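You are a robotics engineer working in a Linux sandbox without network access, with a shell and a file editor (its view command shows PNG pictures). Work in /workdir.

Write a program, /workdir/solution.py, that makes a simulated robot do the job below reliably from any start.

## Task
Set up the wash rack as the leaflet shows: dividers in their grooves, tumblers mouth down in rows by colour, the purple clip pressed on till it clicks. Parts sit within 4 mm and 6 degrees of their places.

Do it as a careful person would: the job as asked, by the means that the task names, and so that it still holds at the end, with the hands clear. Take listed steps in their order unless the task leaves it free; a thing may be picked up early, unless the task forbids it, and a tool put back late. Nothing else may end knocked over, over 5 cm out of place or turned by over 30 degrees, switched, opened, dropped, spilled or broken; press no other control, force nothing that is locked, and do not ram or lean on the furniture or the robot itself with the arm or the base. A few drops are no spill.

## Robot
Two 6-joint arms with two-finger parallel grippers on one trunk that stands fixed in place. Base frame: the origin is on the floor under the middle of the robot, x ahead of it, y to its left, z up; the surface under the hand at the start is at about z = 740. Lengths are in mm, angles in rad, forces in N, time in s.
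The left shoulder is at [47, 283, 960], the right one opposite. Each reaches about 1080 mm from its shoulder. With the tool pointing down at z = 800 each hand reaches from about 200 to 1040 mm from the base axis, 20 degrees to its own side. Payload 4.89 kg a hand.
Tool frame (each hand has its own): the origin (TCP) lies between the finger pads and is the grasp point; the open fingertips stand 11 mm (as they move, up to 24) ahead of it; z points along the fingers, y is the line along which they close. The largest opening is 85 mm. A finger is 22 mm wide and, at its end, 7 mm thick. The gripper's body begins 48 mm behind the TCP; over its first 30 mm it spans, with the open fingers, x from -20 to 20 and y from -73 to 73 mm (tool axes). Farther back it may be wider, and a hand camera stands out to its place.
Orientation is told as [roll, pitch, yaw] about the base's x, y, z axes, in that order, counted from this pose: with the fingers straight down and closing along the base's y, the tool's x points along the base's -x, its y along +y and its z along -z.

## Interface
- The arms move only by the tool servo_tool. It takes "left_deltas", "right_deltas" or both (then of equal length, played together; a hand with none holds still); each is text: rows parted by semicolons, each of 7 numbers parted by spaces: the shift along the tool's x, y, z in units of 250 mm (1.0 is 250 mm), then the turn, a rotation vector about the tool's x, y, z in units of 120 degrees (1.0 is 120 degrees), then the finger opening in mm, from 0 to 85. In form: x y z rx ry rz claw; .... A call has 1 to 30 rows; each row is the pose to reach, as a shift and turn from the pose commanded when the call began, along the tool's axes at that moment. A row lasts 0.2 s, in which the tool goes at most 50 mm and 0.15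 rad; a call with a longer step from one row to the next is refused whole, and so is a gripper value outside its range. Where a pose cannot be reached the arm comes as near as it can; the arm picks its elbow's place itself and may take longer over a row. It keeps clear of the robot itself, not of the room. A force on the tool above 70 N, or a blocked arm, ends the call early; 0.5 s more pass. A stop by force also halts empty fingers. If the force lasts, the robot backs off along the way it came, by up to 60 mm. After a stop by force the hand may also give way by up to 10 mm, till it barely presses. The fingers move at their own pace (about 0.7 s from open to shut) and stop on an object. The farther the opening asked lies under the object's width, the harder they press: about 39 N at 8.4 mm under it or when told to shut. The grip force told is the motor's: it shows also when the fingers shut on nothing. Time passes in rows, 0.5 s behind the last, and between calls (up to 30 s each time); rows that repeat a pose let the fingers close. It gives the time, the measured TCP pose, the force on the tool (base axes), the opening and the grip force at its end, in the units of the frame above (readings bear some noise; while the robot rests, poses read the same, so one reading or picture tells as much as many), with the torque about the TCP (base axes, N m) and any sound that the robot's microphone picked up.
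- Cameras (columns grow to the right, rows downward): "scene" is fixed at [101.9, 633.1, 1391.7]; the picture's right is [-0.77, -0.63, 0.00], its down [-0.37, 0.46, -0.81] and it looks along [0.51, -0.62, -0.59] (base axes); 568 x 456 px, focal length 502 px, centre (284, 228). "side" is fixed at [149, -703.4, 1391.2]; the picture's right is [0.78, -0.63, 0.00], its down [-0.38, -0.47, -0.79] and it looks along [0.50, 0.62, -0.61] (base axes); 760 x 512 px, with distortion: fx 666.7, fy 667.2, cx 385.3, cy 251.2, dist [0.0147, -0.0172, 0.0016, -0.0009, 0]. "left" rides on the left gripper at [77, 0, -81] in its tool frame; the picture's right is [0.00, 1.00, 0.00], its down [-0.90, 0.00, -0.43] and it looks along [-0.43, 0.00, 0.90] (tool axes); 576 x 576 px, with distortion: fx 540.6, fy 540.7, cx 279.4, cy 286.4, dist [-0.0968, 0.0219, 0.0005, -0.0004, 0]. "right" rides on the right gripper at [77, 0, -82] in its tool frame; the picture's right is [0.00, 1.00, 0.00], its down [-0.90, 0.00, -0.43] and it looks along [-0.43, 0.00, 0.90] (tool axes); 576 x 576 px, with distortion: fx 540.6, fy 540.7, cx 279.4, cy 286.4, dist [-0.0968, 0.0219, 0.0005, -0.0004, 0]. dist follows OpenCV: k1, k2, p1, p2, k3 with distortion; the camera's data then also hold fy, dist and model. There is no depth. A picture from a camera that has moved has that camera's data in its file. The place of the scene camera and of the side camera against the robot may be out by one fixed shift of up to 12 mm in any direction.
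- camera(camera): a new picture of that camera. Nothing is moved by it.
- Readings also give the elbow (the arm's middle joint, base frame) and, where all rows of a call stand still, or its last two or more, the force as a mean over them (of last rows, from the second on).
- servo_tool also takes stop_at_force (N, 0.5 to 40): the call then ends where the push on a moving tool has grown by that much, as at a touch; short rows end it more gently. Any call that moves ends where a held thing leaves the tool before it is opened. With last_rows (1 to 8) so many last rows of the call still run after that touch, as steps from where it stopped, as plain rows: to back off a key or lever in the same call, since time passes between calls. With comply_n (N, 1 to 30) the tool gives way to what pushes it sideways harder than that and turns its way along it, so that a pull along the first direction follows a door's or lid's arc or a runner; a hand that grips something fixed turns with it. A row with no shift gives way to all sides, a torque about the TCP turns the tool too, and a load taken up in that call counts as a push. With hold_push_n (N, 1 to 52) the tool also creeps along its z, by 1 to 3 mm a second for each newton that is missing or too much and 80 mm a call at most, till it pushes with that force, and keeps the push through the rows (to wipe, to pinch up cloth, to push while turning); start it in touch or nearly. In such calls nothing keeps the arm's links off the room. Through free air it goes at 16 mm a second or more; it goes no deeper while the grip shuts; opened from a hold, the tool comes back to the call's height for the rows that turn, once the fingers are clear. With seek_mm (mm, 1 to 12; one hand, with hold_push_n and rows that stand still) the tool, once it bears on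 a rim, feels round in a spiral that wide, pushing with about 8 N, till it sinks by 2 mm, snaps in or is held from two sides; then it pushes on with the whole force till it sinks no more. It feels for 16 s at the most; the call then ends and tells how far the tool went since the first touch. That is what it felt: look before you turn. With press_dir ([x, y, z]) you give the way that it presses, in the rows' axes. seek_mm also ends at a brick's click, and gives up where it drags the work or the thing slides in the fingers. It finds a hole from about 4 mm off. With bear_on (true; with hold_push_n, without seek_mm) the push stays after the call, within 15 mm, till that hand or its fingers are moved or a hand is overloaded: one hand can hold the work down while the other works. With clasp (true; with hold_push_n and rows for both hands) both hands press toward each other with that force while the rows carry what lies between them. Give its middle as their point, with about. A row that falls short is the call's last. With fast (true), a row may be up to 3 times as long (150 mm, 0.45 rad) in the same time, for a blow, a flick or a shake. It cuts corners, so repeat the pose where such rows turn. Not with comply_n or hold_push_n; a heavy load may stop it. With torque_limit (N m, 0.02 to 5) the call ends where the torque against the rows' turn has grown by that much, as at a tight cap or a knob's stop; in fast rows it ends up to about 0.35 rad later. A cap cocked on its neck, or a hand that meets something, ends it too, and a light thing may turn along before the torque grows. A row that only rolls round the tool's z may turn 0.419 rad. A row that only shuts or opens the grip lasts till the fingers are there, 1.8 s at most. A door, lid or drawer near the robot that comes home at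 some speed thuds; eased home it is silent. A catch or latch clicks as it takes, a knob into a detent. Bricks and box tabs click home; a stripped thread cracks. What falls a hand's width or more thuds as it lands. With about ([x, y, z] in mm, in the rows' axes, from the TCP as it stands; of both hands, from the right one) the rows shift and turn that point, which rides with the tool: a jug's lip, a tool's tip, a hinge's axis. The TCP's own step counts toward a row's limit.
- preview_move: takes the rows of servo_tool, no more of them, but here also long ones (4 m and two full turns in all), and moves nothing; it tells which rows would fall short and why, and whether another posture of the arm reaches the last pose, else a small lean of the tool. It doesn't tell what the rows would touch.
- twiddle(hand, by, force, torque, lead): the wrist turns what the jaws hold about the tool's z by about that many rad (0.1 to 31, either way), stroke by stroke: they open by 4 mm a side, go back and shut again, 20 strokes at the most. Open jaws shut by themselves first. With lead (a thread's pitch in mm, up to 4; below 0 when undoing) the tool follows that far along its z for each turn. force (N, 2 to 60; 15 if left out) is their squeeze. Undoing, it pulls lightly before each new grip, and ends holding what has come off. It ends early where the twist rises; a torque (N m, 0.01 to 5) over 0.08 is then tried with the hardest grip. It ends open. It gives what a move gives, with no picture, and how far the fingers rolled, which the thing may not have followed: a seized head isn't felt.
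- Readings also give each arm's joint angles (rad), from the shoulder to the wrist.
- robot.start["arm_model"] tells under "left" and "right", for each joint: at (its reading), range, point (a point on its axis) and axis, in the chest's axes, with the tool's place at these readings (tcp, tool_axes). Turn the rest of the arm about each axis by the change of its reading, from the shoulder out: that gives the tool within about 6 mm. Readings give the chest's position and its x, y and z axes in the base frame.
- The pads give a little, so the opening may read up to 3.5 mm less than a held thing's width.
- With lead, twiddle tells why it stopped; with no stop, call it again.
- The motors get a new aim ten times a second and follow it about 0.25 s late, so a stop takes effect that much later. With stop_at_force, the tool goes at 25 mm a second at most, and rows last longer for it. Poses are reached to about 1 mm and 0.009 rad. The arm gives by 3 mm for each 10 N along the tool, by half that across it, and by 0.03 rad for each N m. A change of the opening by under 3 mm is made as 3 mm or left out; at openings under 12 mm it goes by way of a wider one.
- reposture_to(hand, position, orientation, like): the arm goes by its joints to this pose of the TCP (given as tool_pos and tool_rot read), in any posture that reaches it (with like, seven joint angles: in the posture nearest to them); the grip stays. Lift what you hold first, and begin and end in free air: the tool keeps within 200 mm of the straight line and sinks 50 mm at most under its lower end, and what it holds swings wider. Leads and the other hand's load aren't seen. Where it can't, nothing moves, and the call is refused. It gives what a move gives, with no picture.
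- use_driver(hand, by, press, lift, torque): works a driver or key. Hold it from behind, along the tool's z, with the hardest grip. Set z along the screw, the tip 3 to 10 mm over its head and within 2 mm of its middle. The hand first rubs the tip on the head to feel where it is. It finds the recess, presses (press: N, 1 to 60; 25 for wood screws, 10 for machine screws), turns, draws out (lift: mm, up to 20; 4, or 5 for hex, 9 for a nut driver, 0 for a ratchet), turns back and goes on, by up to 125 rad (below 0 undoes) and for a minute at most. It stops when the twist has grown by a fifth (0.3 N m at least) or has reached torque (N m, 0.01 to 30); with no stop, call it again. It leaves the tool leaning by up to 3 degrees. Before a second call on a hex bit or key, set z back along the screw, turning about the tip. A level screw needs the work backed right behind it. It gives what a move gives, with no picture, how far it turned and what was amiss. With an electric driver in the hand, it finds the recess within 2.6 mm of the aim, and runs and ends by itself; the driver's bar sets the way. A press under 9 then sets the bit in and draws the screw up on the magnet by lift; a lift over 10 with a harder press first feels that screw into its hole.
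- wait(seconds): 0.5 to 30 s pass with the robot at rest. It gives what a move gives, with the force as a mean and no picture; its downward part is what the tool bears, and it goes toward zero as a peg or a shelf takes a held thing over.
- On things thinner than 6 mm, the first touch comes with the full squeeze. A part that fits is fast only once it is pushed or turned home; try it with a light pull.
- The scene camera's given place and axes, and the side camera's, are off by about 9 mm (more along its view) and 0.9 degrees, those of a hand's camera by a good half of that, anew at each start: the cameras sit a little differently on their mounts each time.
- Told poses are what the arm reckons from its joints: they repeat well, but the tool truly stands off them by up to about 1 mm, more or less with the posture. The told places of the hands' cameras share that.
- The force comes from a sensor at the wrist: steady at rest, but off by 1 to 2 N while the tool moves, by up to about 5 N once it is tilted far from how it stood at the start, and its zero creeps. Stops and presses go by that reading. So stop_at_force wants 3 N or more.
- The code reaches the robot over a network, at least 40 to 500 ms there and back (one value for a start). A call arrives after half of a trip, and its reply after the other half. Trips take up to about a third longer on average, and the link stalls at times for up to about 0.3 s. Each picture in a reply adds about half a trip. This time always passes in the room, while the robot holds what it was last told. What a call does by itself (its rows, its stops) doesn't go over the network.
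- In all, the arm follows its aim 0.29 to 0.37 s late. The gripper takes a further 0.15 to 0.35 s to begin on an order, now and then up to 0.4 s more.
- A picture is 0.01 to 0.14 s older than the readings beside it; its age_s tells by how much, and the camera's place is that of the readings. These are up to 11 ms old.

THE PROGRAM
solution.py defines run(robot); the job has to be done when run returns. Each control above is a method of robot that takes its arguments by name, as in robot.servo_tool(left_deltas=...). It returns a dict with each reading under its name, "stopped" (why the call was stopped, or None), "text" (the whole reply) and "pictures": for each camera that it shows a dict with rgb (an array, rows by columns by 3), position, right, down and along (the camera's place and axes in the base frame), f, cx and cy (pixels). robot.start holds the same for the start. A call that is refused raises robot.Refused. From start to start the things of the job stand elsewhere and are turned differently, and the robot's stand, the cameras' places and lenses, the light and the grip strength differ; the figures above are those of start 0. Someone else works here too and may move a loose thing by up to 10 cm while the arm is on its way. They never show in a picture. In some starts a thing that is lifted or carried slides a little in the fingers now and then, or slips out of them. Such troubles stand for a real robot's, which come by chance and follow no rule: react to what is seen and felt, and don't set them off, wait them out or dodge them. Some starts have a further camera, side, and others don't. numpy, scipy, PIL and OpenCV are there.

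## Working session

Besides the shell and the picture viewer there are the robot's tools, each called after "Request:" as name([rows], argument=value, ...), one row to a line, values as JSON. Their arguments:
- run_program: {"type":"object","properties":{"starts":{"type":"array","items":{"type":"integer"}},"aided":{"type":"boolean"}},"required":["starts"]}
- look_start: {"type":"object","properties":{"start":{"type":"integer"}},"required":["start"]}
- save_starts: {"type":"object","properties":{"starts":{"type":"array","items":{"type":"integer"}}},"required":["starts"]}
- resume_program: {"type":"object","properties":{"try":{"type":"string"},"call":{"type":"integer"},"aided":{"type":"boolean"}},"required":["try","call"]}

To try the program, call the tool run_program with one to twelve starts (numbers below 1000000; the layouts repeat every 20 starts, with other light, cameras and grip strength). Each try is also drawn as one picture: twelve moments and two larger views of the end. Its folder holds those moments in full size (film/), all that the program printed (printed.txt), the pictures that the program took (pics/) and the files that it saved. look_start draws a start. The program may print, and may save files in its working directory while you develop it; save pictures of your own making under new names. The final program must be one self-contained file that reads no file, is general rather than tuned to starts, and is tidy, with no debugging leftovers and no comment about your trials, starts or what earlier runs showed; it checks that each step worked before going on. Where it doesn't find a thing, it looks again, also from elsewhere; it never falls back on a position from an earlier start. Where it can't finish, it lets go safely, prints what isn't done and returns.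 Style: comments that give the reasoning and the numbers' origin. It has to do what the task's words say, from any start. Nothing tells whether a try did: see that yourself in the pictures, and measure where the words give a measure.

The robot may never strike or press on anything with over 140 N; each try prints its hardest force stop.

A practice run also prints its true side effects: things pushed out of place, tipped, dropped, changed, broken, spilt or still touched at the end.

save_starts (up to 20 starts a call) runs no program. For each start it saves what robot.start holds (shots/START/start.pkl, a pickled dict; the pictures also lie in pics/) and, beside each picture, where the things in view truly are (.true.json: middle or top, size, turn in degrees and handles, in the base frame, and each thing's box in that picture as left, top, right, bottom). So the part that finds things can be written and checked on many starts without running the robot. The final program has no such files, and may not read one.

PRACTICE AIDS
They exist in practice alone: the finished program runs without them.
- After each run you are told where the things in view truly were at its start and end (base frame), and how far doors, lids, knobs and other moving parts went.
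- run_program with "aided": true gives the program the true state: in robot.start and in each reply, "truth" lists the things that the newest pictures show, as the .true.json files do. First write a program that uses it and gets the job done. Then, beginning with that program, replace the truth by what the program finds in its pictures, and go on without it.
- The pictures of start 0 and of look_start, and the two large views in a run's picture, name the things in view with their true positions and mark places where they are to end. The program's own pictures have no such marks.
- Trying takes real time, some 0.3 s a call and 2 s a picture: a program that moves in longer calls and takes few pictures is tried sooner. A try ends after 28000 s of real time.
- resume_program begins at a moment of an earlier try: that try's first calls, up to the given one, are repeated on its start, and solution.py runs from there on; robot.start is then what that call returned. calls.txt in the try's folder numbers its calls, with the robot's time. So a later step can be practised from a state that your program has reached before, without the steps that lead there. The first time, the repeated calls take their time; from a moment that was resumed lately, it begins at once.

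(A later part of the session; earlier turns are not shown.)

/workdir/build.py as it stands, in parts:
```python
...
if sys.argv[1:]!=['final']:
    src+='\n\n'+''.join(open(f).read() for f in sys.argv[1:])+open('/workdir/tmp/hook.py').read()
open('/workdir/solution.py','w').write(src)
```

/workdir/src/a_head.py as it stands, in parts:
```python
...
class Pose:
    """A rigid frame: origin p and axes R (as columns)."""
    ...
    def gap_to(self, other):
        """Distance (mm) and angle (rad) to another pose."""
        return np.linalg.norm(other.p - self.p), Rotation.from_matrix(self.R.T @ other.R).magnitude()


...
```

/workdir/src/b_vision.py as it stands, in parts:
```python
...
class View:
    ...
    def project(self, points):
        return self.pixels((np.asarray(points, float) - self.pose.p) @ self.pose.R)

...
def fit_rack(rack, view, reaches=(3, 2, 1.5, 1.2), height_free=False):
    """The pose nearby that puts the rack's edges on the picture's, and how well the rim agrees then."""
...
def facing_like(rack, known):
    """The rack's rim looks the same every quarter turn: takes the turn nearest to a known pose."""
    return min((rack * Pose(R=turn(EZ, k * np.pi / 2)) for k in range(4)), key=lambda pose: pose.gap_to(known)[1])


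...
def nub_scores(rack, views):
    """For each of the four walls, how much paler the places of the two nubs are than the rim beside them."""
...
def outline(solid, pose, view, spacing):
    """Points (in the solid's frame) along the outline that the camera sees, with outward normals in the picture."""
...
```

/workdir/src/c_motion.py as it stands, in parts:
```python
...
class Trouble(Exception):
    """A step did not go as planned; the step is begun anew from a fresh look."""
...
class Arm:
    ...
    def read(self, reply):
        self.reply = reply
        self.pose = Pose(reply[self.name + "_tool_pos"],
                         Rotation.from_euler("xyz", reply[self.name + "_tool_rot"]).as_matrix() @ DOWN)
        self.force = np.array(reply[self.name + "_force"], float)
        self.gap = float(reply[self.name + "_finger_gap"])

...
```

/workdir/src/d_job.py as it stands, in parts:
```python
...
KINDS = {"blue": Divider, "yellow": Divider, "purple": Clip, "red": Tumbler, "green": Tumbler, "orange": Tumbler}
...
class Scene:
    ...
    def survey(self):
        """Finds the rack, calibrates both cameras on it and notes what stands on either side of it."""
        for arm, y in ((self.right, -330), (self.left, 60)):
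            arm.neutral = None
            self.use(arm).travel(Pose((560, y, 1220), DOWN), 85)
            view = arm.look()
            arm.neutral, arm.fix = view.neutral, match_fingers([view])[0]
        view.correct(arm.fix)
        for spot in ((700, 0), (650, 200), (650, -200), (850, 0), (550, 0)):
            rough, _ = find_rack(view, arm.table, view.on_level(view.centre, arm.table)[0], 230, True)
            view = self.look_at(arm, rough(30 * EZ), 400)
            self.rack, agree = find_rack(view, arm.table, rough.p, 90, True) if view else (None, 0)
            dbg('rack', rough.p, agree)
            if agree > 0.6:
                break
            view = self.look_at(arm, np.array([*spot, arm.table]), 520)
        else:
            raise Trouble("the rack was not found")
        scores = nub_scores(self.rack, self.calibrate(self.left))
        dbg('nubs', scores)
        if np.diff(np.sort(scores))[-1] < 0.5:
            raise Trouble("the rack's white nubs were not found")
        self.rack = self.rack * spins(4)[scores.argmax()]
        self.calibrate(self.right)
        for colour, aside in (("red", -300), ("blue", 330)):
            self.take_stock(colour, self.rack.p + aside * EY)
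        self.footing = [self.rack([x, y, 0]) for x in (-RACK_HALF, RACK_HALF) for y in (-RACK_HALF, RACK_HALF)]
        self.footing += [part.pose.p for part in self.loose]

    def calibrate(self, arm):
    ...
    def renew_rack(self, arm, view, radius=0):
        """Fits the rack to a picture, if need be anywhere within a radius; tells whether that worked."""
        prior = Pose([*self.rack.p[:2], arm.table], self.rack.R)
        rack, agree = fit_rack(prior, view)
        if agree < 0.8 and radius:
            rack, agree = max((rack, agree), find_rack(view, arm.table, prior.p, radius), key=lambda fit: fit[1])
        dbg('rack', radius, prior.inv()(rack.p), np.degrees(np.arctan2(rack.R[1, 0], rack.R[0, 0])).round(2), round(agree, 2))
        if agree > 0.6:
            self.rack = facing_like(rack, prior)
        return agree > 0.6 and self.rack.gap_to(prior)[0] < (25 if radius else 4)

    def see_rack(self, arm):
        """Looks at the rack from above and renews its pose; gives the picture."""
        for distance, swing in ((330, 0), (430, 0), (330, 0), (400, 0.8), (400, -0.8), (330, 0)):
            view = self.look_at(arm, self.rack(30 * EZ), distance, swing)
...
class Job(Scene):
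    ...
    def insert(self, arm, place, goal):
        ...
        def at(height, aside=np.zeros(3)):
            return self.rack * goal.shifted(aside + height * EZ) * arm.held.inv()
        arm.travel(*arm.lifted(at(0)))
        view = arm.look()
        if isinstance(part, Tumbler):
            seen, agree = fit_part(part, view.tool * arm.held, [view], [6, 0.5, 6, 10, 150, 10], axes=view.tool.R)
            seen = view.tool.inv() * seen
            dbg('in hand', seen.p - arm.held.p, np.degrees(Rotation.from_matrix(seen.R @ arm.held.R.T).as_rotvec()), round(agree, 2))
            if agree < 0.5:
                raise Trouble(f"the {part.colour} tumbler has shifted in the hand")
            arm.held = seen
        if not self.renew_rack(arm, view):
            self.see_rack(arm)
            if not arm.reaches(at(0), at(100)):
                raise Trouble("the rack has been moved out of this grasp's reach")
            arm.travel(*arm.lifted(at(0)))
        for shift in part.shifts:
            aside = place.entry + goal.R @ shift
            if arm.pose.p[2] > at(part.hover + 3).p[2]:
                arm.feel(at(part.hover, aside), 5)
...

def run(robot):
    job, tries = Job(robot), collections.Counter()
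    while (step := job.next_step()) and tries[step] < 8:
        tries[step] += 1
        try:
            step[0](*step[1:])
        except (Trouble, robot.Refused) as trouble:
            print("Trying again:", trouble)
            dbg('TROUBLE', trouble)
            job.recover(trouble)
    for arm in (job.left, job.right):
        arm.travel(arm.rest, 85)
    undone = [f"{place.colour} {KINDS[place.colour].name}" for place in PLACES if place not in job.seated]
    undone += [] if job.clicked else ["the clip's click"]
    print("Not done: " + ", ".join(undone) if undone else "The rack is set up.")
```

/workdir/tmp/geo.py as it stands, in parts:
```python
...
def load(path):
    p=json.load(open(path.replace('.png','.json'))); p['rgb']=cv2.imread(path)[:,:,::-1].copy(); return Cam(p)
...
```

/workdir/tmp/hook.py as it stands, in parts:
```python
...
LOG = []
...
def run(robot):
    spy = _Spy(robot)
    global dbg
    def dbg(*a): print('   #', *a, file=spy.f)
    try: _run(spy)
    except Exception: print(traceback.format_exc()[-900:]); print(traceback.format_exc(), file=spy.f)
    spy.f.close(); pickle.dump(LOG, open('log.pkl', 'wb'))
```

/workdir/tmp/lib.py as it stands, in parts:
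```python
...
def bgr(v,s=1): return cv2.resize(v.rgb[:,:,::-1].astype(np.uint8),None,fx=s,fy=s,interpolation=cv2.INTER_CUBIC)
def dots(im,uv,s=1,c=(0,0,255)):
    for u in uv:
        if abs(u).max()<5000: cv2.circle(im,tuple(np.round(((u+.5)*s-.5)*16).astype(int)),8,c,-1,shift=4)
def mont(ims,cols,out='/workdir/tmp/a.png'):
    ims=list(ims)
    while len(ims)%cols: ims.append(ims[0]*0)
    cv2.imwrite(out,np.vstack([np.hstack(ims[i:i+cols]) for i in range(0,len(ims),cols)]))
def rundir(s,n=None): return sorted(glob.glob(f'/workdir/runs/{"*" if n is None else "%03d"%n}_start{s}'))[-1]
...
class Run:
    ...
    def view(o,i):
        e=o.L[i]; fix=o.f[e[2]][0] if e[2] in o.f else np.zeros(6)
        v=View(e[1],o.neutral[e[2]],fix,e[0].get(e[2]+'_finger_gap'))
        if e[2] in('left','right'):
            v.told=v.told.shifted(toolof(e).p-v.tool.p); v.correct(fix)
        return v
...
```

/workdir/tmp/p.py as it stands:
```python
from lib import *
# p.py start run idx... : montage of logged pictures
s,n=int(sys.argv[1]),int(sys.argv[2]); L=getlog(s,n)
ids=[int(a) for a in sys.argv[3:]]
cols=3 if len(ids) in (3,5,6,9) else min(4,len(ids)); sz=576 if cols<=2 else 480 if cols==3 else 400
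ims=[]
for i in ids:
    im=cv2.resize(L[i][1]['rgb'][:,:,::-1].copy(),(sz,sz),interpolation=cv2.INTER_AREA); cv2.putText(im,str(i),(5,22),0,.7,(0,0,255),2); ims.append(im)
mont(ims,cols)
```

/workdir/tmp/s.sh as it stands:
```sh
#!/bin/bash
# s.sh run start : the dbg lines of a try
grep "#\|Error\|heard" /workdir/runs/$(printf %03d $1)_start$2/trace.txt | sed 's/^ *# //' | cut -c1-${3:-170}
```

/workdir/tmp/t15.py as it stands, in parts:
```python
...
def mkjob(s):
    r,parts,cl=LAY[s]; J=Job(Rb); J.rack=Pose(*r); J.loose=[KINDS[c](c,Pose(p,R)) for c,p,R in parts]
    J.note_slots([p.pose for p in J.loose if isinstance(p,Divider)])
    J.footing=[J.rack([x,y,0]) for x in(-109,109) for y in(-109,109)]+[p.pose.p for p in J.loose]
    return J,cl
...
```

```bash
cd /workdir; sed -n 216p runs/013_start22/trace.txt; tmp/s.sh 13 26 | head -4;  tmp/s.sh 13 25 | head -12|cut -c1-100; cd tmp; python p.py 22 13 3 4 5 6 43 45
```

```text
162 321.0 servo l [632.6, -156.9, 844.3] [-0.007, 0.0, -0.215] F [-0.4, 0.0, 1.1] gap 0.0 27.7 {'stop_at_force': 5} ["stopped in row 9 (left hand): the force on the tool changed by as much as was asked; the commanded pose now lies on the row's line, as far along as the tool got"]
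rack [828.78  69.34 734.75] 0.9010752688172043
cal left [  0.1    0.99  -4.24 -11.03   1.37   0.72] [838.7   69.54 738.8 ]
nubs [ 0.29  0.39 -0.16  1.15]
cal right [-2.45  4.27 -2.   -2.89 -0.65 -1.54] [837.65  69.27 739.03]
rack [647.29  99.96 737.87] 0.81
cal left [ -0.95  -3.94   9.65  -2.68 -13.53   1.99] [653.85  99.23 739.01]
nubs [0.45 0.53 0.68 1.15]
TROUBLE the rack's white nubs were not found
rack [651.5  103.72 738.51] 0.805
cal left [ -0.93  -4.06   9.5   -3.27 -13.46   1.51] [653.99  99.38 739.29]
nubs [0.43 0.48 0.79 1.11]
TROUBLE the rack's white nubs were not found
rack [651.69 103.61 738.37] 0.815
cal left [ -0.98  -4.02   9.62  -3.28 -13.29   1.75] [653.91  99.38 739.04]
nubs [0.39 0.55 0.7  1.32]
cal right [ 2.91 -2.2  -3.34 -0.57  1.91  8.07] [654.97  99.58 739.57]
```

View /workdir/tmp/a.png

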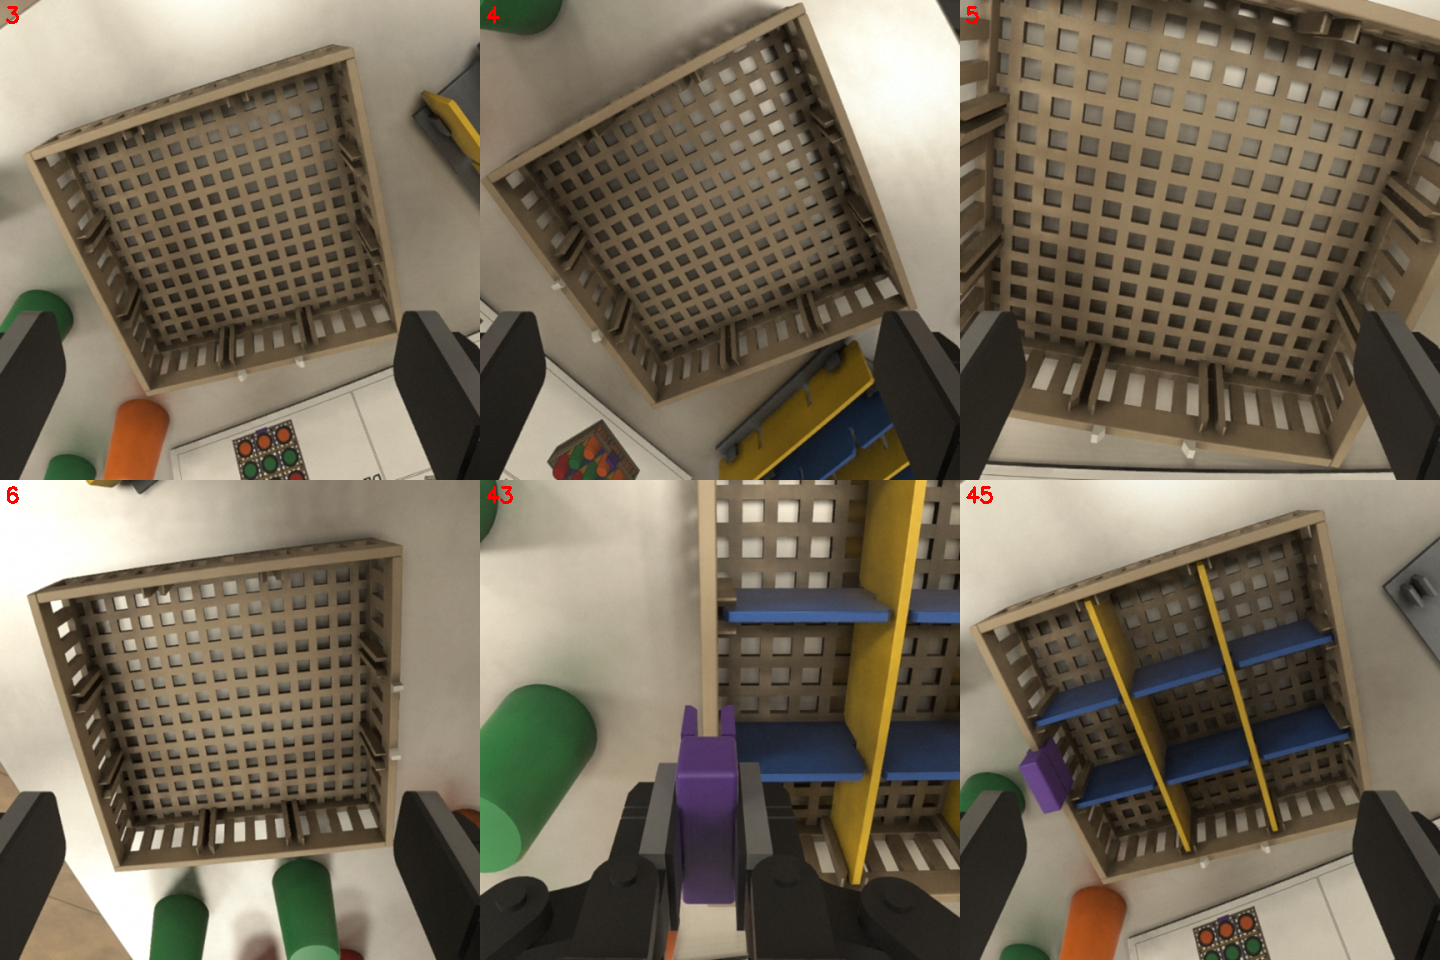

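```bash
cd /workdir; python - <<'E'
s=open('src/d_job.py').read()
s=s.replace('''        scores = nub_scores(self.rack, self.calibrate(self.left))
''','''        views = self.calibrate(self.left)
        scores = nub_scores(self.rack, views)
''')
open('src/d_job.py','w').write(s)
E
for s in 21 25 26; do tmp/s.sh 13 $s | grep "^rack 0" | awk '{printf "%s | ", $0} END {print ""}' | sed 's/rack 0//g; s/  */ /g'; done; grep -B1 "rack 0" runs/013_start22/trace.txt | cut -c1-80; tmp/s.sh 13 25 | sed -n '/hunt purple/,$p' | grep -v "earlier\|^rack" | head -70
```

```text
 [ 0.37 -1.06 0. ] -117.72 1.0 | [ 0.19 -0.28 0. ] -117.69 1.0 | [0.08 0.12 0. ] -117.71 0.98 | [0.33 0.28 0. ] -117.7 0.75 | [ 0.41 -0.03 0. ] -117.69 0.55 | [-0.86 0.24 0. ] -117.48 0.92 | [-0.12 -0.13 0. ] -117.5 0.84 | [-0.06 -0.4 0. ] -117.6 0.95 | [-0.12 -0.15 0. ] -117.53 0.62 | [-0.15 -0.38 0. ] -117.56 0.68 | [-0.1 -0.38 0. ] -117.65 0.87 | [ 0.1 -0.16 0. ] -117.49 0.78 | [0.13 0. 0. ] -117.51 0.94 | [ 0.25 -0.42 0. ] -117.59 0.68 | 
 [-6.03 0.03 0. ] -48.73 0.82 | [-0.26 0.17 0. ] -48.73 0.96 | [-0.2 -0.13 0. ] -48.71 0.98 | [-0.23 0.23 0. ] -48.71 0.83 | [-0.32 0.36 0. ] -48.71 0.74 | [0.78 0.44 0. ] -48.45 0.96 | [0. 0.29 0. ] -48.54 0.7 | [-0.02 1.07 0. ] -48.49 1.0 | [-0.12 -0.07 0. ] -48.46 0.96 | [ 0.17 -0.13 0. ] -48.48 0.85 | [0.28 0.15 0. ] -48.53 0.77 | [-0.66 -0.24 0. ] -48.55 0.85 | [-0.32 -0.43 0. ] -48.49 0.64 | [0.27 0.35 0. ] -48.58 0.7 | 
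 [-0.53 0.28 0. ] -73.96 1.0 | [ 0.06 -0.2 0. ] -73.96 0.92 | [-0.11 -0.27 0. ] -73.95 0.71 | [0.08 0.18 0. ] -73.96 0.65 | [ 0.06 -6.33 0. ] -74.03 0.76 | 
58 PIC 22 left
   # rack 0 [-5.9   0.39  0.  ] -101.83 0.84
--
80 PIC 27 left
   # rack 0 [0.66 0.23 0.  ] -101.81 0.75
--
101 PIC 31 left
   # rack 0 [ 0.04 -0.26  0.  ] -101.83 0.88
--
123 PIC 35 left
   # rack 0 [ 0.34 -5.87  0.  ] -101.87 0.7
--
150 PIC 43 left
   # rack 0 [0.63 0.89 0.  ] -101.77 0.75
hunt purple [594.89 379.47 739.04] [array([488., 389., 769.])]
locate (array([490.06, 389.44, 758.12]), array([-0.02,  0.  ,  1.  ]), array([ 0.99,  0.12, -0.02])) 0.8665540540540541
plan purple 0.85 left [ 0. -0. -1.] [ 0.  0. -1.] [ 0.    0.   18.07] 35
aim [ 0.04 -0.53  0.88] 0.37
TROUBLE the purple clip is not where it was
hunt purple [490.06 389.44 739.04] [array([485., 388., 769.])]
locate (array([490.15, 389.51, 758.05]), array([-0.02,  0.01,  1.  ]), array([ 0.99,  0.12, -0.02])) 0.8656462585034014
plan purple 0.85 left [ 0. -0. -1.] [ 0.  0. -1.] [ 0.    0.   18.07] 35
aim [ 0.16 -0.43  0.49] 0.66
seat (0, 0, 0) [ 0.25 -0.28 -2.  ]
placed purple [-0.43 -0.41  2.73] 0.91
touch True [0.08 0.14 1.86]
185 328.3 servo l [724.9, 19.8, 843.8] [-0.004, 0.0, 0.717] F [-7.3, 4.1, 35.7] gap 0.0 13.8 {'hold_push_n': 36, 'press_dir': [-0.0029999955000020247, -0.0029999820000323
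pressed [ 0.28 -0.16  0.56]
placed purple [-0.97 -0.49  2.15] 0.91
stock [('red', [530.0, -285.0], 1.0), ('red', [537.0, -194.0], 1.0), ('red', [668.0, -191.0], 1.0), ('green', [768.0, -209.0], 0.86), ('green', [642.0, -103.0], 0.84), ('
plan red 101.65 right [ 0.  0. -1.] [ 0.  0. -1.] [ 0.    0.   81.13] 72
aim [-0.11 -0.23  0.73] 1.0
in hand [ 0.53 -0.42 -0.69] [0.26 0.55 0.01] 0.89
seat (0, 0, 0) [-0.09 -0.34  0.91]
placed red [-0.37 -0.1   0.07] 0.92
stock [('red', [530.0, -286.0], 1.0), ('red', [668.0, -191.0], 1.0), ('green', [767.0, -209.0], 0.89), ('green', [642.0, -103.0], 0.85), ('green', [563.0, -102.0], 0.8), 
plan red 101.61 right [ 0.  0. -1.] [ 0.  0. -1.] [ 0.    0.   81.13] 72
aim [-0.56  0.28  0.67] 1.0
TROUBLE the red tumbler slipped out of the hand
hunt red [ 529.5  -284.6   739.57] [array([ 536., -286.,  770.])]
locate (array([ 529.25, -285.72,  783.24]), array([0., 0., 1.]), array([-0.98, -0.21,  0.  ])) 0.9974747474747475
stock [('red', [668.0, -191.0], 0.99), ('green', [768.0, -209.0], 1.0), ('green', [642.0, -103.0], 0.99), ('green', [564.0, -102.0], 0.97), ('orange', [732.0, -107.0], 1.
plan red 1.61 right [ 0.  0. -1.] [ 0.  0. -1.] [ 0.    0.   81.13] 72
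aim [-0.54 -0.01  0.05] 1.0
in hand [ 0.   -0.15 -0.95] [0.02 0.13 0.01] 0.89
seat (0, 0, 0) [-0.16  0.41  1.15]
placed red [-0.08  0.94  0.03] 0.76
stock [('red', [667.0, -191.0], 0.98), ('green', [767.0, -209.0], 1.0), ('green', [641.0, -103.0], 0.98), ('green', [564.0, -102.0], 0.98), ('orange', [731.0, -107.0], 1.
plan red 101.73 right [ 0.  0. -1.] [ 0.  0. -1.] [ 0.    0.   81.13] 72
aim [-0.4   0.1   0.74] 0.99
in hand [ 0.58 -0.09 -0.17] [0.   0.48 0.  ] 0.78
seat (0, 0, 0) [0.13 0.1  0.81]
placed red [0.2  0.7  0.02] 0.93
stock [('green', [767.0, -209.0], 1.0), ('green', [642.0, -103.0], 0.93), ('green', [564.0, -102.0], 0.9), ('orange', [673.0, -273.0], 1.0), ('orange', [731.0, -107.0], 0
plan green 101.66 right [ 0.  0. -1.] [ 0.  0. -1.] [ 0.    0.   81.13] 72
aim [-0.44 -0.07  0.73] 0.88
in hand [-0.09 -0.26 -1.28] [ 0.17 -0.11  0.  ] 0.66
seat (0, 0, 0) [-0.6  -0.12  1.4 ]
placed green [-0.83  0.31  0.07] 0.92
stock [('green', [642.0, -103.0], 1.0), ('green', [767.0, -210.0], 1.0), ('orange', [673.0, -274.0], 1.0), ('orange', [731.0, -107.0], 1.0)] 1
plan green 101.62 right [ 0.17  0.04 -0.98] [ 0.17 -0.01 -0.98] [-1.7  -0.46 82.72] 72
aim [-1.07 -0.23  1.16] 0.98
in hand [ 0.19 -0.42 -1.1 ] [ 0.25  0.08 -0.05] 0.89
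seat (0, 0, 0) [-0.07 -0.23  1.62]
placed green [0.39 0.13 0.07] 0.95
stock [('green', [642.0, -103.0], 1.0), ('orange', [673.0, -274.0], 1.0), ('orange', [732.0, -107.0], 0.89)] 1
plan green 101.7 right [ 0.  0. -1.] [ 0.  0. -1.] [ 0.    0.   81.13] 72
aim [-0.57 -0.16  0.68] 1.0
in hand [ 0.28 -0.31 -1.1 ] [0.18 0.4  0.01] 0.64
seat (0, 0, 0) [-0.11  0.08  0.79]
placed green [-0.17  0.66  0.03] 1.0
stock [('orange', [672.0, -274.0], 1.0), ('orange', [731.0, -107.0], 1.0), ('orange', [817.0, -321.0], 1.0)] 0
plan orange 101.81 right [ 0.  0. -1.] [ 0.  0. -1.] [ 0.    0.   81.13] 72
aim [-0.54  0.13  0.64] 0.98
in hand [ 0.38  0.21 -1.1 ] [-0.23  0.07  0.  ] 0.78
seat (0, 0, 0) [-0.39 -0.05  1.04]
placed orange [ 0.08 -0.2   0.03] 0.84
stock [('orange', [731.0, -107.0], 1.0), ('orange', [817.0, -321.0], 1.0)] 0
plan orange 101.87 right [ 0.  0. -1.] [ 0.  0. -1.] [ 0.    0.   81.13] 72
aim [ 0.05 -0.08  0.62] 1.0
in hand [ 0.17 -0.25 -1.23] [ 0.17  0.11 -0.  ] 0.85
seat (0, 0, 0) [-0.41  0.21  1.15]
placed orange [-0.36  0.05  0.05] 1.0
stock [('orange', [816.0, -322.0], 1.0)] 0
```

```bash
cd /workdir; python - <<'E'
s=open('src/d_job.py').read()
s=s.replace('''        rack, agree = fit_rack(prior, view)
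        if agree < 0.8 and radius:''','''        rack, agree = fit_rack(prior, view) if radius else fit_rack(prior, view, (1.3, 1.2))
        if agree < 0.8 and radius:''')
s=s.replace('''        if agree > 0.6:
            self.rack = facing_like(rack, prior)
        return agree > 0.6 and self.rack.gap_to(prior)[0] < (25 if radius else 4)
''','''        rack = facing_like(rack, prior)
        if agree < 0.6 or rack.gap_to(prior)[0] > 2 + 2 * radius:
            return False
        self.rack = rack
        return rack.gap_to(prior)[0] < 25
''')
s=s.replace('''            if agree < 0.5:
                raise Trouble(f"the {part.colour} tumbler has shifted in the hand")
            arm.held = seen
''','''            if agree > 0.45:
                arm.held = seen
''')
open('src/d_job.py','w').write(s)
s=open('tmp/hook.py').read()
s=s.replace('''def run(robot):
''','''FITS = []
_fit = fit_part
def fit_part(part, pose, views, *a, **k):
    r = _fit(part, pose, views, *a, **k)
    FITS.append((len(LOG) - 1, len(views), part.colour, (pose.p, pose.R), (r[0].p, r[0].R), r[1]))
    return r
def run(robot):
''').replace("pickle.dump(LOG, open('log.pkl', 'wb'))","pickle.dump(LOG, open('log.pkl', 'wb')); pickle.dump(FITS, open('fits.pkl', 'wb'))")
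open('tmp/hook.py','w').write(s)
E
cat > tmp/f.py <<'E'
from lib import *
# f.py start run idx[:zoom] ... : pictures with the fitted outlines
s,n=int(sys.argv[1]),int(sys.argv[2]); R=Run(s,n); F=pickle.load(open(rundir(s,n)+'/fits.pkl','rb'))
ims=[]; A=sys.argv[3:]
cols=3 if len(A) in (3,5,6,9) else min(4,len(A)); sz=640 if cols<=2 else 480 if cols==3 else 400
for a in A:
    i,z=(a.split(':')+['1'])[:2]; i=int(i); z=int(z); v=R.view(i); im=bgr(v,z); c=v.size/2
    fs=[f for f in F if f[0]-f[1]<i<=f[0]]
    if fs and fs[-1][1]>1: fs=[max([f for f in fs if f[1]>1],key=lambda f:f[5])]
    for f in fs:
        P=KINDS[f[2]](f[2],Pose(*f[4])); uv=v.project(P.pose(outline(P.solid,P.pose,v,P.spacing*2/z)[0])); dots(im,uv,z,(255,255,255)); c=uv.mean(0)
    o=(c*z-288).clip(0,576*z-576).astype(int); im=cv2.resize(im[o[1]:o[1]+576,o[0]:o[0]+576],(sz,sz),interpolation=cv2.INTER_AREA)
    cv2.putText(im,f'{i} '+' '.join(f'{f[5]:.2f}' for f in fs[:6]),(5,22),0,.6,(0,0,255),2); ims.append(im)
mont(ims,cols)
E
python build.py
```

```text
(no output)
```

Request:
run_program(starts=[20,23,24,27,28,29,30,31,32,33,34,35])

```text
start 20: the program ran to its end; ended at 772 s after 359 calls; force stops 0; side effects: none; picture: runs/014_start20/film.png
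truly, at the start (base frame, mm): 
truly, at the end (base frame, mm): wash rack middle [629.0, 19.0, 774.0], turned 39.0 degrees; divider middle [602.0, -3.0, 771.0], turned -51.0 degrees; divider middle [652.0, -9.0, 771.0], turned 39.0 degrees; divider middle [657.0, 41.0, 771.0], turned -51.0 degrees; divider middle [608.0, 46.0, 771.0], turned 39.0 degrees; tumbler middle [586.0, 75.0, 789.0], turned -78.0 degrees; tumbler middle [641.0, 119.0, 789.0], turned -62.0 degrees; tumbler middle [532.0, 31.0, 789.0], turned -12.0 degrees; tumbler middle [630.0, 19.0, 789.0], turned -111.0 degrees; tumbler middle [575.0, -25.0, 789.0], turned -75.0 degrees; tumbler middle [684.0, 62.0, 789.0], turned -35.0 degrees; tumbler middle [619.0, -79.0, 789.0], turned -105.0 degrees; tumbler middle [727.0, 9.0, 789.0], turned -78.0 degrees; tumbler middle [672.0, -36.0, 789.0], turned -101.0 degrees; rack clip middle [696.0, -64.0, 802.0], turned -141.0 degrees
Trying again: the orange tumbler slipped out of the hand
The rack is set up.

start 23: the program ran to its end; ended at 732 s after 413 calls; force stops 0; side effects: none; picture: runs/014_start23/film.png
truly, at the start (base frame, mm): 
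truly, at the end (base frame, mm): wash rack middle [760.0, 48.0, 774.0], turned 127.0 degrees; divider middle [781.0, 20.0, 771.0], turned 36.0 degrees; divider middle [732.0, 28.0, 771.0], turned -54.0 degrees; divider middle [739.0, 77.0, 771.0], turned 37.0 degrees; divider middle [789.0, 69.0, 771.0], turned -53.0 degrees; tumbler middle [705.0, 7.0, 789.0], turned -21.0 degrees; tumbler middle [662.0, 62.0, 789.0], turned -156.0 degrees; tumbler middle [747.0, -49.0, 789.0], turned -14.0 degrees; tumbler middle [719.0, 104.0, 789.0], turned -117.0 degrees; tumbler middle [804.0, -8.0, 789.0], turned -40.0 degrees; tumbler middle [760.0, 48.0, 789.0], turned -94.0 degrees; tumbler middle [858.0, 34.0, 789.0], turned -49.0 degrees; tumbler middle [775.0, 147.0, 789.0], turned -139.0 degrees; tumbler middle [816.0, 90.0, 789.0], turned -85.0 degrees; rack clip middle [846.0, 111.0, 802.0], turned -53.0 degrees
Trying again: the right camera could not be calibrated on the rack
Trying again: the purple clip does not sit in its place
Trying again: the purple clip is not where it was
The rack is set up.

start 24: the program ran to its end; ended at 644 s after 337 calls; force stops 0; side effects: none; picture: runs/014_start24/film.png
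truly, at the start (base frame, mm): 
truly, at the end (base frame, mm): wash rack middle [749.0, 48.0, 774.0], turned -41.0 degrees; divider middle [723.0, 70.0, 771.0], turned 50.0 degrees; divider middle [727.0, 21.0, 771.0], turned -41.0 degrees; divider middle [776.0, 25.0, 771.0], turned 50.0 degrees; divider middle [772.0, 74.0, 771.0], turned -41.0 degrees; tumbler middle [796.0, 101.0, 789.0], turned -113.0 degrees; tumbler middle [849.0, 54.0, 789.0], turned -60.0 degrees; tumbler middle [741.0, 147.0, 789.0], turned -54.0 degrees; tumbler middle [751.0, 48.0, 789.0], turned -117.0 degrees; tumbler middle [697.0, 94.0, 789.0], turned -56.0 degrees; tumbler middle [802.0, 3.0, 789.0], turned -84.0 degrees; tumbler middle [757.0, -51.0, 789.0], turned -42.0 degrees; tumbler middle [704.0, -4.0, 789.0], turned -41.0 degrees; tumbler middle [650.0, 41.0, 789.0], turned -52.0 degrees; rack clip middle [681.0, -33.0, 802.0], turned -40.0 degrees
The rack is set up.

start 27: the program ran to its end; ended at 751 s after 349 calls; force stops 0; side effects: none; picture: runs/014_start27/film.png
truly, at the start (base frame, mm): 
truly, at the end (base frame, mm): wash rack middle [812.0, 79.0, 774.0], turned -9.0 degrees; divider middle [778.0, 84.0, 771.0], turned -99.0 degrees; divider middle [807.0, 44.0, 771.0], turned -9.0 degrees; divider middle [846.0, 73.0, 771.0], turned -99.0 degrees; divider middle [817.0, 113.0, 771.0], turned -9.0 degrees; tumbler middle [823.0, 148.0, 789.0], turned -100.0 degrees; tumbler middle [893.0, 138.0, 789.0], turned -130.0 degrees; tumbler middle [754.0, 159.0, 789.0], turned -74.0 degrees; tumbler middle [813.0, 79.0, 789.0], turned -76.0 degrees; tumbler middle [743.0, 89.0, 789.0], turned -100.0 degrees; tumbler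 middle [882.0, 69.0, 789.0], turned -60.0 degrees; tumbler middle [801.0, 11.0, 789.0], turned 14.0 degrees; tumbler middle [870.0, 0.0, 789.0], turned -54.0 degrees; tumbler middle [732.0, 21.0, 789.0], turned 10.0 degrees; rack clip middle [796.0, -26.0, 802.0], turned -8.0 degrees
Trying again: the yellow divider slipped out of the hand
The rack is set up.

start 28: the program ran to its end; ended at 267 s after 120 calls; force stops 0; side effects: none; picture: runs/014_start28/film.png
truly, at the start (base frame, mm): 
truly, at the end (base frame, mm): 
Trying again: there is no way to stand the purple clip up
Trying again: there is no way to stand the purple clip up
Trying again: there is no way to stand the purple clip up
Trying again: there is no way to stand the purple clip up
Trying again: there is no way to stand the purple clip up
Trying again: there is no way to stand the purple clip up
Trying again: there is no way to stand the purple clip up
Trying again: there is no way to stand the purple clip up
Not done: purple clip, red tumbler, red tumbler, red tumbler, green tumbler, green tumbler, green tumbler, orange tumbler, orange tumbler, orange tumbler, the clip's click

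start 29: the program ran to its end; ended at 1487 s after 814 calls; force stops 0; side effects: none; picture: runs/014_start29/film.png
truly, at the start (base frame, mm): 
truly, at the end (base frame, mm): 
Trying again: the orange tumbler does not sit in its place
Trying again: a orange tumbler is nowhere to be seen
Trying again: a orange tumbler is nowhere to be seen
Trying again: a orange tumbler is nowhere to be seen
Trying again: a orange tumbler is nowhere to be seen
Trying again: a orange tumbler is nowhere to be seen
Trying again: a orange tumbler is nowhere to be seen
Trying again: a orange tumbler is nowhere to be seen
Not done: orange tumbler, orange tumbler

start 30: the program ran to its end; ended at 674 s after 352 calls; force stops 0; side effects: none; picture: runs/014_start30/film.png
truly, at the start (base frame, mm): 
truly, at the end (base frame, mm): wash rack middle [792.0, 26.0, 774.0], turned 69.0 degrees; divider middle [779.0, -6.0, 771.0], turned -21.0 degrees; divider middle [760.0, 39.0, 771.0], turned 69.0 degrees; divider middle [804.0, 58.0, 771.0], turned -21.0 degrees; divider middle [825.0, 13.0, 771.0], turned 69.0 degrees; tumbler middle [752.0, 116.0, 789.0], turned -25.0 degrees; tumbler middle [701.0, -14.0, 789.0], turned -117.0 degrees; tumbler middle [726.0, 53.0, 789.0], turned 14.0 degrees; tumbler middle [817.0, 91.0, 789.0], turned -18.0 degrees; tumbler middle [792.0, 26.0, 789.0], turned -83.0 degrees; tumbler middle [766.0, -39.0, 789.0], turned -130.0 degrees; tumbler middle [857.0, 1.0, 789.0], turned -165.0 degrees; tumbler middle [884.0, 66.0, 789.0], turned -68.0 degrees; tumbler middle [832.0, -65.0, 789.0], turned -98.0 degrees; rack clip middle [890.0, -13.0, 802.0], turned -111.0 degrees
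Trying again: the red tumbler was not between the fingers
The rack is set up.

start 31: the program ran to its end; ended at 672 s after 340 calls; force stops 0; side effects: none; picture: runs/014_start31/film.png
truly, at the start (base frame, mm): 
truly, at the end (base frame, mm): wash rack middle [729.0, 68.0, 774.0], turned 102.0 degrees; divider middle [737.0, 33.0, 771.0], turned 12.0 degrees; divider middle [695.0, 60.0, 771.0], turned -78.0 degrees; divider middle [721.0, 102.0, 771.0], turned 12.0 degrees; divider middle [764.0, 75.0, 771.0], turned -78.0 degrees; tumbler middle [647.0, 122.0, 789.0], turned -32.0 degrees; tumbler middle [676.0, -17.0, 789.0], turned -84.0 degrees; tumbler middle [662.0, 54.0, 789.0], turned -58.0 degrees; tumbler middle [729.0, 69.0, 789.0], turned -38.0 degrees; tumbler middle [744.0, 0.0, 789.0], turned -103.0 degrees; tumbler middle [713.0, 136.0, 789.0], turned 23.0 degrees; tumbler middle [812.0, 14.0, 789.0], turned -60.0 degrees; tumbler middle [784.0, 151.0, 789.0], turned -65.0 degrees; tumbler middle [797.0, 83.0, 789.0], turned -74.0 degrees; rack clip middle [833.0, 89.0, 802.0], turned -78.0 degrees
The rack is set up.

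start 32: the program ran to its end; ended at 1643 s after 788 calls; force stops 0; side effects: none; picture: runs/014_start32/film.png
truly, at the start (base frame, mm): 
truly, at the end (base frame, mm): wash rack middle [682.0, -30.0, 774.0], turned -112.0 degrees; divider middle [696.0, 2.0, 771.0], turned -23.0 degrees; divider middle [650.0, -17.0, 771.0], turned -113.0 degrees; divider middle [669.0, -62.0, 771.0], turned -23.0 degrees; divider middle [714.0, -44.0, 771.0], turned -113.0 degrees; tumbler middle [720.0, -121.0, 789.0], turned 1.0 degrees; tumbler middle [774.0, 8.0, 789.0], turned -79.0 degrees; tumbler middle [746.0, -56.0, 789.0], turned -19.0 degrees; tumbler middle [655.0, -94.0, 789.0], turned -5.0 degrees; tumbler middle [683.0, -30.0, 789.0], turned -84.0 degrees; tumbler middle [709.0, 35.0, 789.0], turned -116.0 degrees; tumbler middle [590.0, -68.0, 789.0], turned -33.0 degrees; tumbler middle [644.0, 61.0, 789.0], turned -142.0 degrees; tumbler middle [618.0, -3.0, 789.0], turned -104.0 degrees; rack clip middle [584.0, 10.0, 802.0], turned 67.0 degrees
Trying again: the red tumbler is not where it was
Trying again: the orange tumbler does not sit in its place
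Trying again: a orange tumbler is nowhere to be seen
Trying again: a orange tumbler is nowhere to be seen
Trying again: a orange tumbler is nowhere to be seen
Trying again: a orange tumbler is nowhere to be seen
Trying again: a orange tumbler is nowhere to be seen
Trying again: a orange tumbler is nowhere to be seen
Trying again: a orange tumbler is nowhere to be seen
Not done: orange tumbler

start 33: the program ran to its end; ended at 730 s after 366 calls; force stops 0; side effects: none; picture: runs/014_start33/film.png
truly, at the start (base frame, mm): 
truly, at the end (base frame, mm): wash rack middle [703.0, -80.0, 774.0], turned 149.0 degrees; divider middle [733.0, -98.0, 771.0], turned 59.0 degrees; divider middle [685.0, -110.0, 771.0], turned -31.0 degrees; divider middle [673.0, -63.0, 771.0], turned 59.0 degrees; divider middle [720.0, -50.0, 771.0], turned -31.0 degrees; tumbler middle [727.0, -176.0, 789.0], turned -102.0 degrees; tumbler middle [607.0, -104.0, 789.0], turned -86.0 degrees; tumbler middle [668.0, -141.0, 789.0], turned -107.0 degrees; tumbler middle [644.0, -44.0, 789.0], turned -155.0 degrees; tumbler middle [763.0, -115.0, 789.0], turned -31.0 degrees; tumbler middle [704.0, -80.0, 789.0], turned -33.0 degrees; tumbler middle [740.0, -20.0, 789.0], turned -41.0 degrees; tumbler middle [680.0, 16.0, 789.0], turned -71.0 degrees; tumbler middle [799.0, -56.0, 789.0], turned -2.0 degrees; rack clip middle [758.0, 11.0, 802.0], turned 150.0 degrees
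Trying again: the red tumbler was not between the fingers
The rack is set up.

start 34: the program ran to its end; ended at 1136 s after 631 calls; force stops 0; side effects: none; picture: runs/014_start34/film.png
truly, at the start (base frame, mm): 
truly, at the end (base frame, mm): 
Trying again: the red tumbler does not sit in its place
Trying again: a red tumbler is nowhere to be seen
Trying again: a red tumbler is nowhere to be seen
Trying again: a red tumbler is nowhere to be seen
Trying again: a red tumbler is nowhere to be seen
Trying again: a red tumbler is nowhere to be seen
Trying again: a red tumbler is nowhere to be seen
Trying again: a red tumbler is nowhere to be seen
Not done: red tumbler, red tumbler, green tumbler, green tumbler, green tumbler, orange tumbler, orange tumbler, orange tumbler

start 35: the program ran to its end; ended at 543 s after 237 calls; force stops 0; side effects: none; picture: runs/014_start35/film.png
truly, at the start (base frame, mm): 
truly, at the end (base frame, mm): 
Trying again: the purple clip was not between the fingers
Trying again: the red tumbler slipped out of the hand
Trying again: there is no way to stand the red tumbler up
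Trying again: there is no way to stand the red tumbler up
Trying again: there is no way to stand the red tumbler up
Trying again: there is no way to stand the red tumbler up
Trying again: there is no way to stand the red tumbler up
Trying again: there is no way to stand the red tumbler up
Trying again: there is no way to stand the red tumbler up
Not done: red tumbler, red tumbler, red tumbler, green tumbler, green tumbler, green tumbler, orange tumbler, orange tumbler, orange tumbler
```

```bash
cd /workdir; for s in 29 32 34; do echo == $s; grep -v " servo " runs/014_start$s/trace.txt | grep -m1 -B12 -A12 "does not sit" | cut -c1-150; done
```

```text
== 29
300 PIC 71 right
   # stock [('orange', [814.0, -247.0], 1.0), ('orange', [855.0, -436.0], 1.0)] 0
   # plan orange 101.7 right [ 0.  0. -1.] [ 0.  0. -1.] [ 0.    0.   81.13] 72
302 PIC 72 right
   # aim [0.35 0.31 0.62] 1.0
308 PIC 73 right
   # in hand [ 0.13  0.41 -1.36] [-0.14 -0.18  0.  ] 0.86
   # rack 0 [0.06 0.09 0.  ] -175.5 0.79
   # seat (0, 0, 0) [ 0.59 -0.36  1.49]
317 PIC 74 right
   # rack 130 [0.14 0.1  0.  ] -175.57 0.88
   # placed orange [ 0.6  -0.83  0.  ] 0.41
   # TROUBLE the orange tumbler does not sit in its place
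319 PIC 75 right
   # hunt orange [665.67 -83.81 739.61] [array([690., -75., 770.])]
321 PIC 76 right
323 PIC 77 right
325 PIC 78 right
   # locate (array([666.11, -83.42, 788.95]), array([-0.01,  0.  ,  1.  ]), array([-0.61, -0.79, -0.01])) 0.3005050505050505
327 PIC 79 right
   # hunt orange [ 675.46 -358.41  739.61] []
329 PIC 80 right
   # hunt orange [ 675.46 -578.41  739.61] []
331 PIC 81 right
   # hunt orange [675.46 -78.41 739.61] [array([689., -77., 770.])]
== 32
343 PIC 83 right
   # stock [('orange', [648.0, -483.0], 1.0)] 0
   # plan orange 102.51 right [ 0.  0. -1.] [ 0.  0. -1.] [ 0.    0.   81.13] 72
345 PIC 84 right
   # aim [-0.01 -0.3   0.76] 1.0
352 PIC 85 right
   # in hand [ 0.02 -0.15 -1.16] [ 0.11 -0.53  0.05] 0.87
   # rack 0 [-0.1  0.5  0. ] 157.41 0.85
   # seat (0, 0, 0) [-0.09  0.18  1.32]
359 PIC 86 right
   # rack 130 [ 0.47 -0.41  0.  ] 157.49 0.94
   # placed orange [ 0.04 -0.16 -0.01] 0.36
   # TROUBLE the orange tumbler does not sit in its place
361 PIC 87 right
   # hunt orange [590.14 -67.68 739.36] [array([608., -63., 769.])]
363 PIC 88 right
365 PIC 89 right
367 PIC 90 right
   # locate (array([590.21, -67.8 , 788.61]), array([0.  , 0.01, 1.  ]), array([0.73, 0.69, 0.  ])) 0.30303030303030304
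369 PIC 91 right
   # hunt orange [ 621.6  -309.8   739.36] []
371 PIC 92 right
   # hunt orange [ 621.6  -529.8   739.36] []
373 PIC 93 right
   # hunt orange [621.6  -29.8  739.36] [array([603., -67., 769.])]
== 34
   # plan red 101.62 right [ 0.  0. -1.] [ 0.  0. -1.] [ 0.    0.   81.13] 72
172 PIC 43 right
   # aim [-0.37  0.03  0.72] 0.96
180 PIC 44 right
   # in hand [ 0.86 -0.04 -1.29] [-0.01  0.04  0.02] 0.83
   # rack 0 [-0.34  0.01  0.  ] 108.37 0.38
182 PIC 45 right
   # rack 130 [-0.22  0.14  0.  ] 108.32 0.99
   # seat (0, 0, 0) [-0.38  0.83  1.31]
190 PIC 46 right
   # rack 130 [-0.08 -0.41  0.  ] 108.34 0.99
   # placed red [-0.43  0.34  0.01] 0.43
   # TROUBLE the red tumbler does not sit in its place
192 PIC 47 right
   # hunt red [696.49  31.42 739.1 ] [array([702.,  35., 769.])]
194 PIC 48 right
196 PIC 49 right
198 PIC 50 right
   # locate (array([695.36,  30.54, 788.48]), array([0., 0., 1.]), array([-0.89, -0.46,  0.  ])) 0.351010101010101
200 PIC 51 right
   # hunt red [ 614.46 -182.14  739.1 ] []
202 PIC 52 right
   # hunt red [ 614.46 -402.14  739.1 ] []
204 PIC 53 right
   # hunt red [614.46  97.86 739.1 ] [array([708.,  26., 769.])]
```

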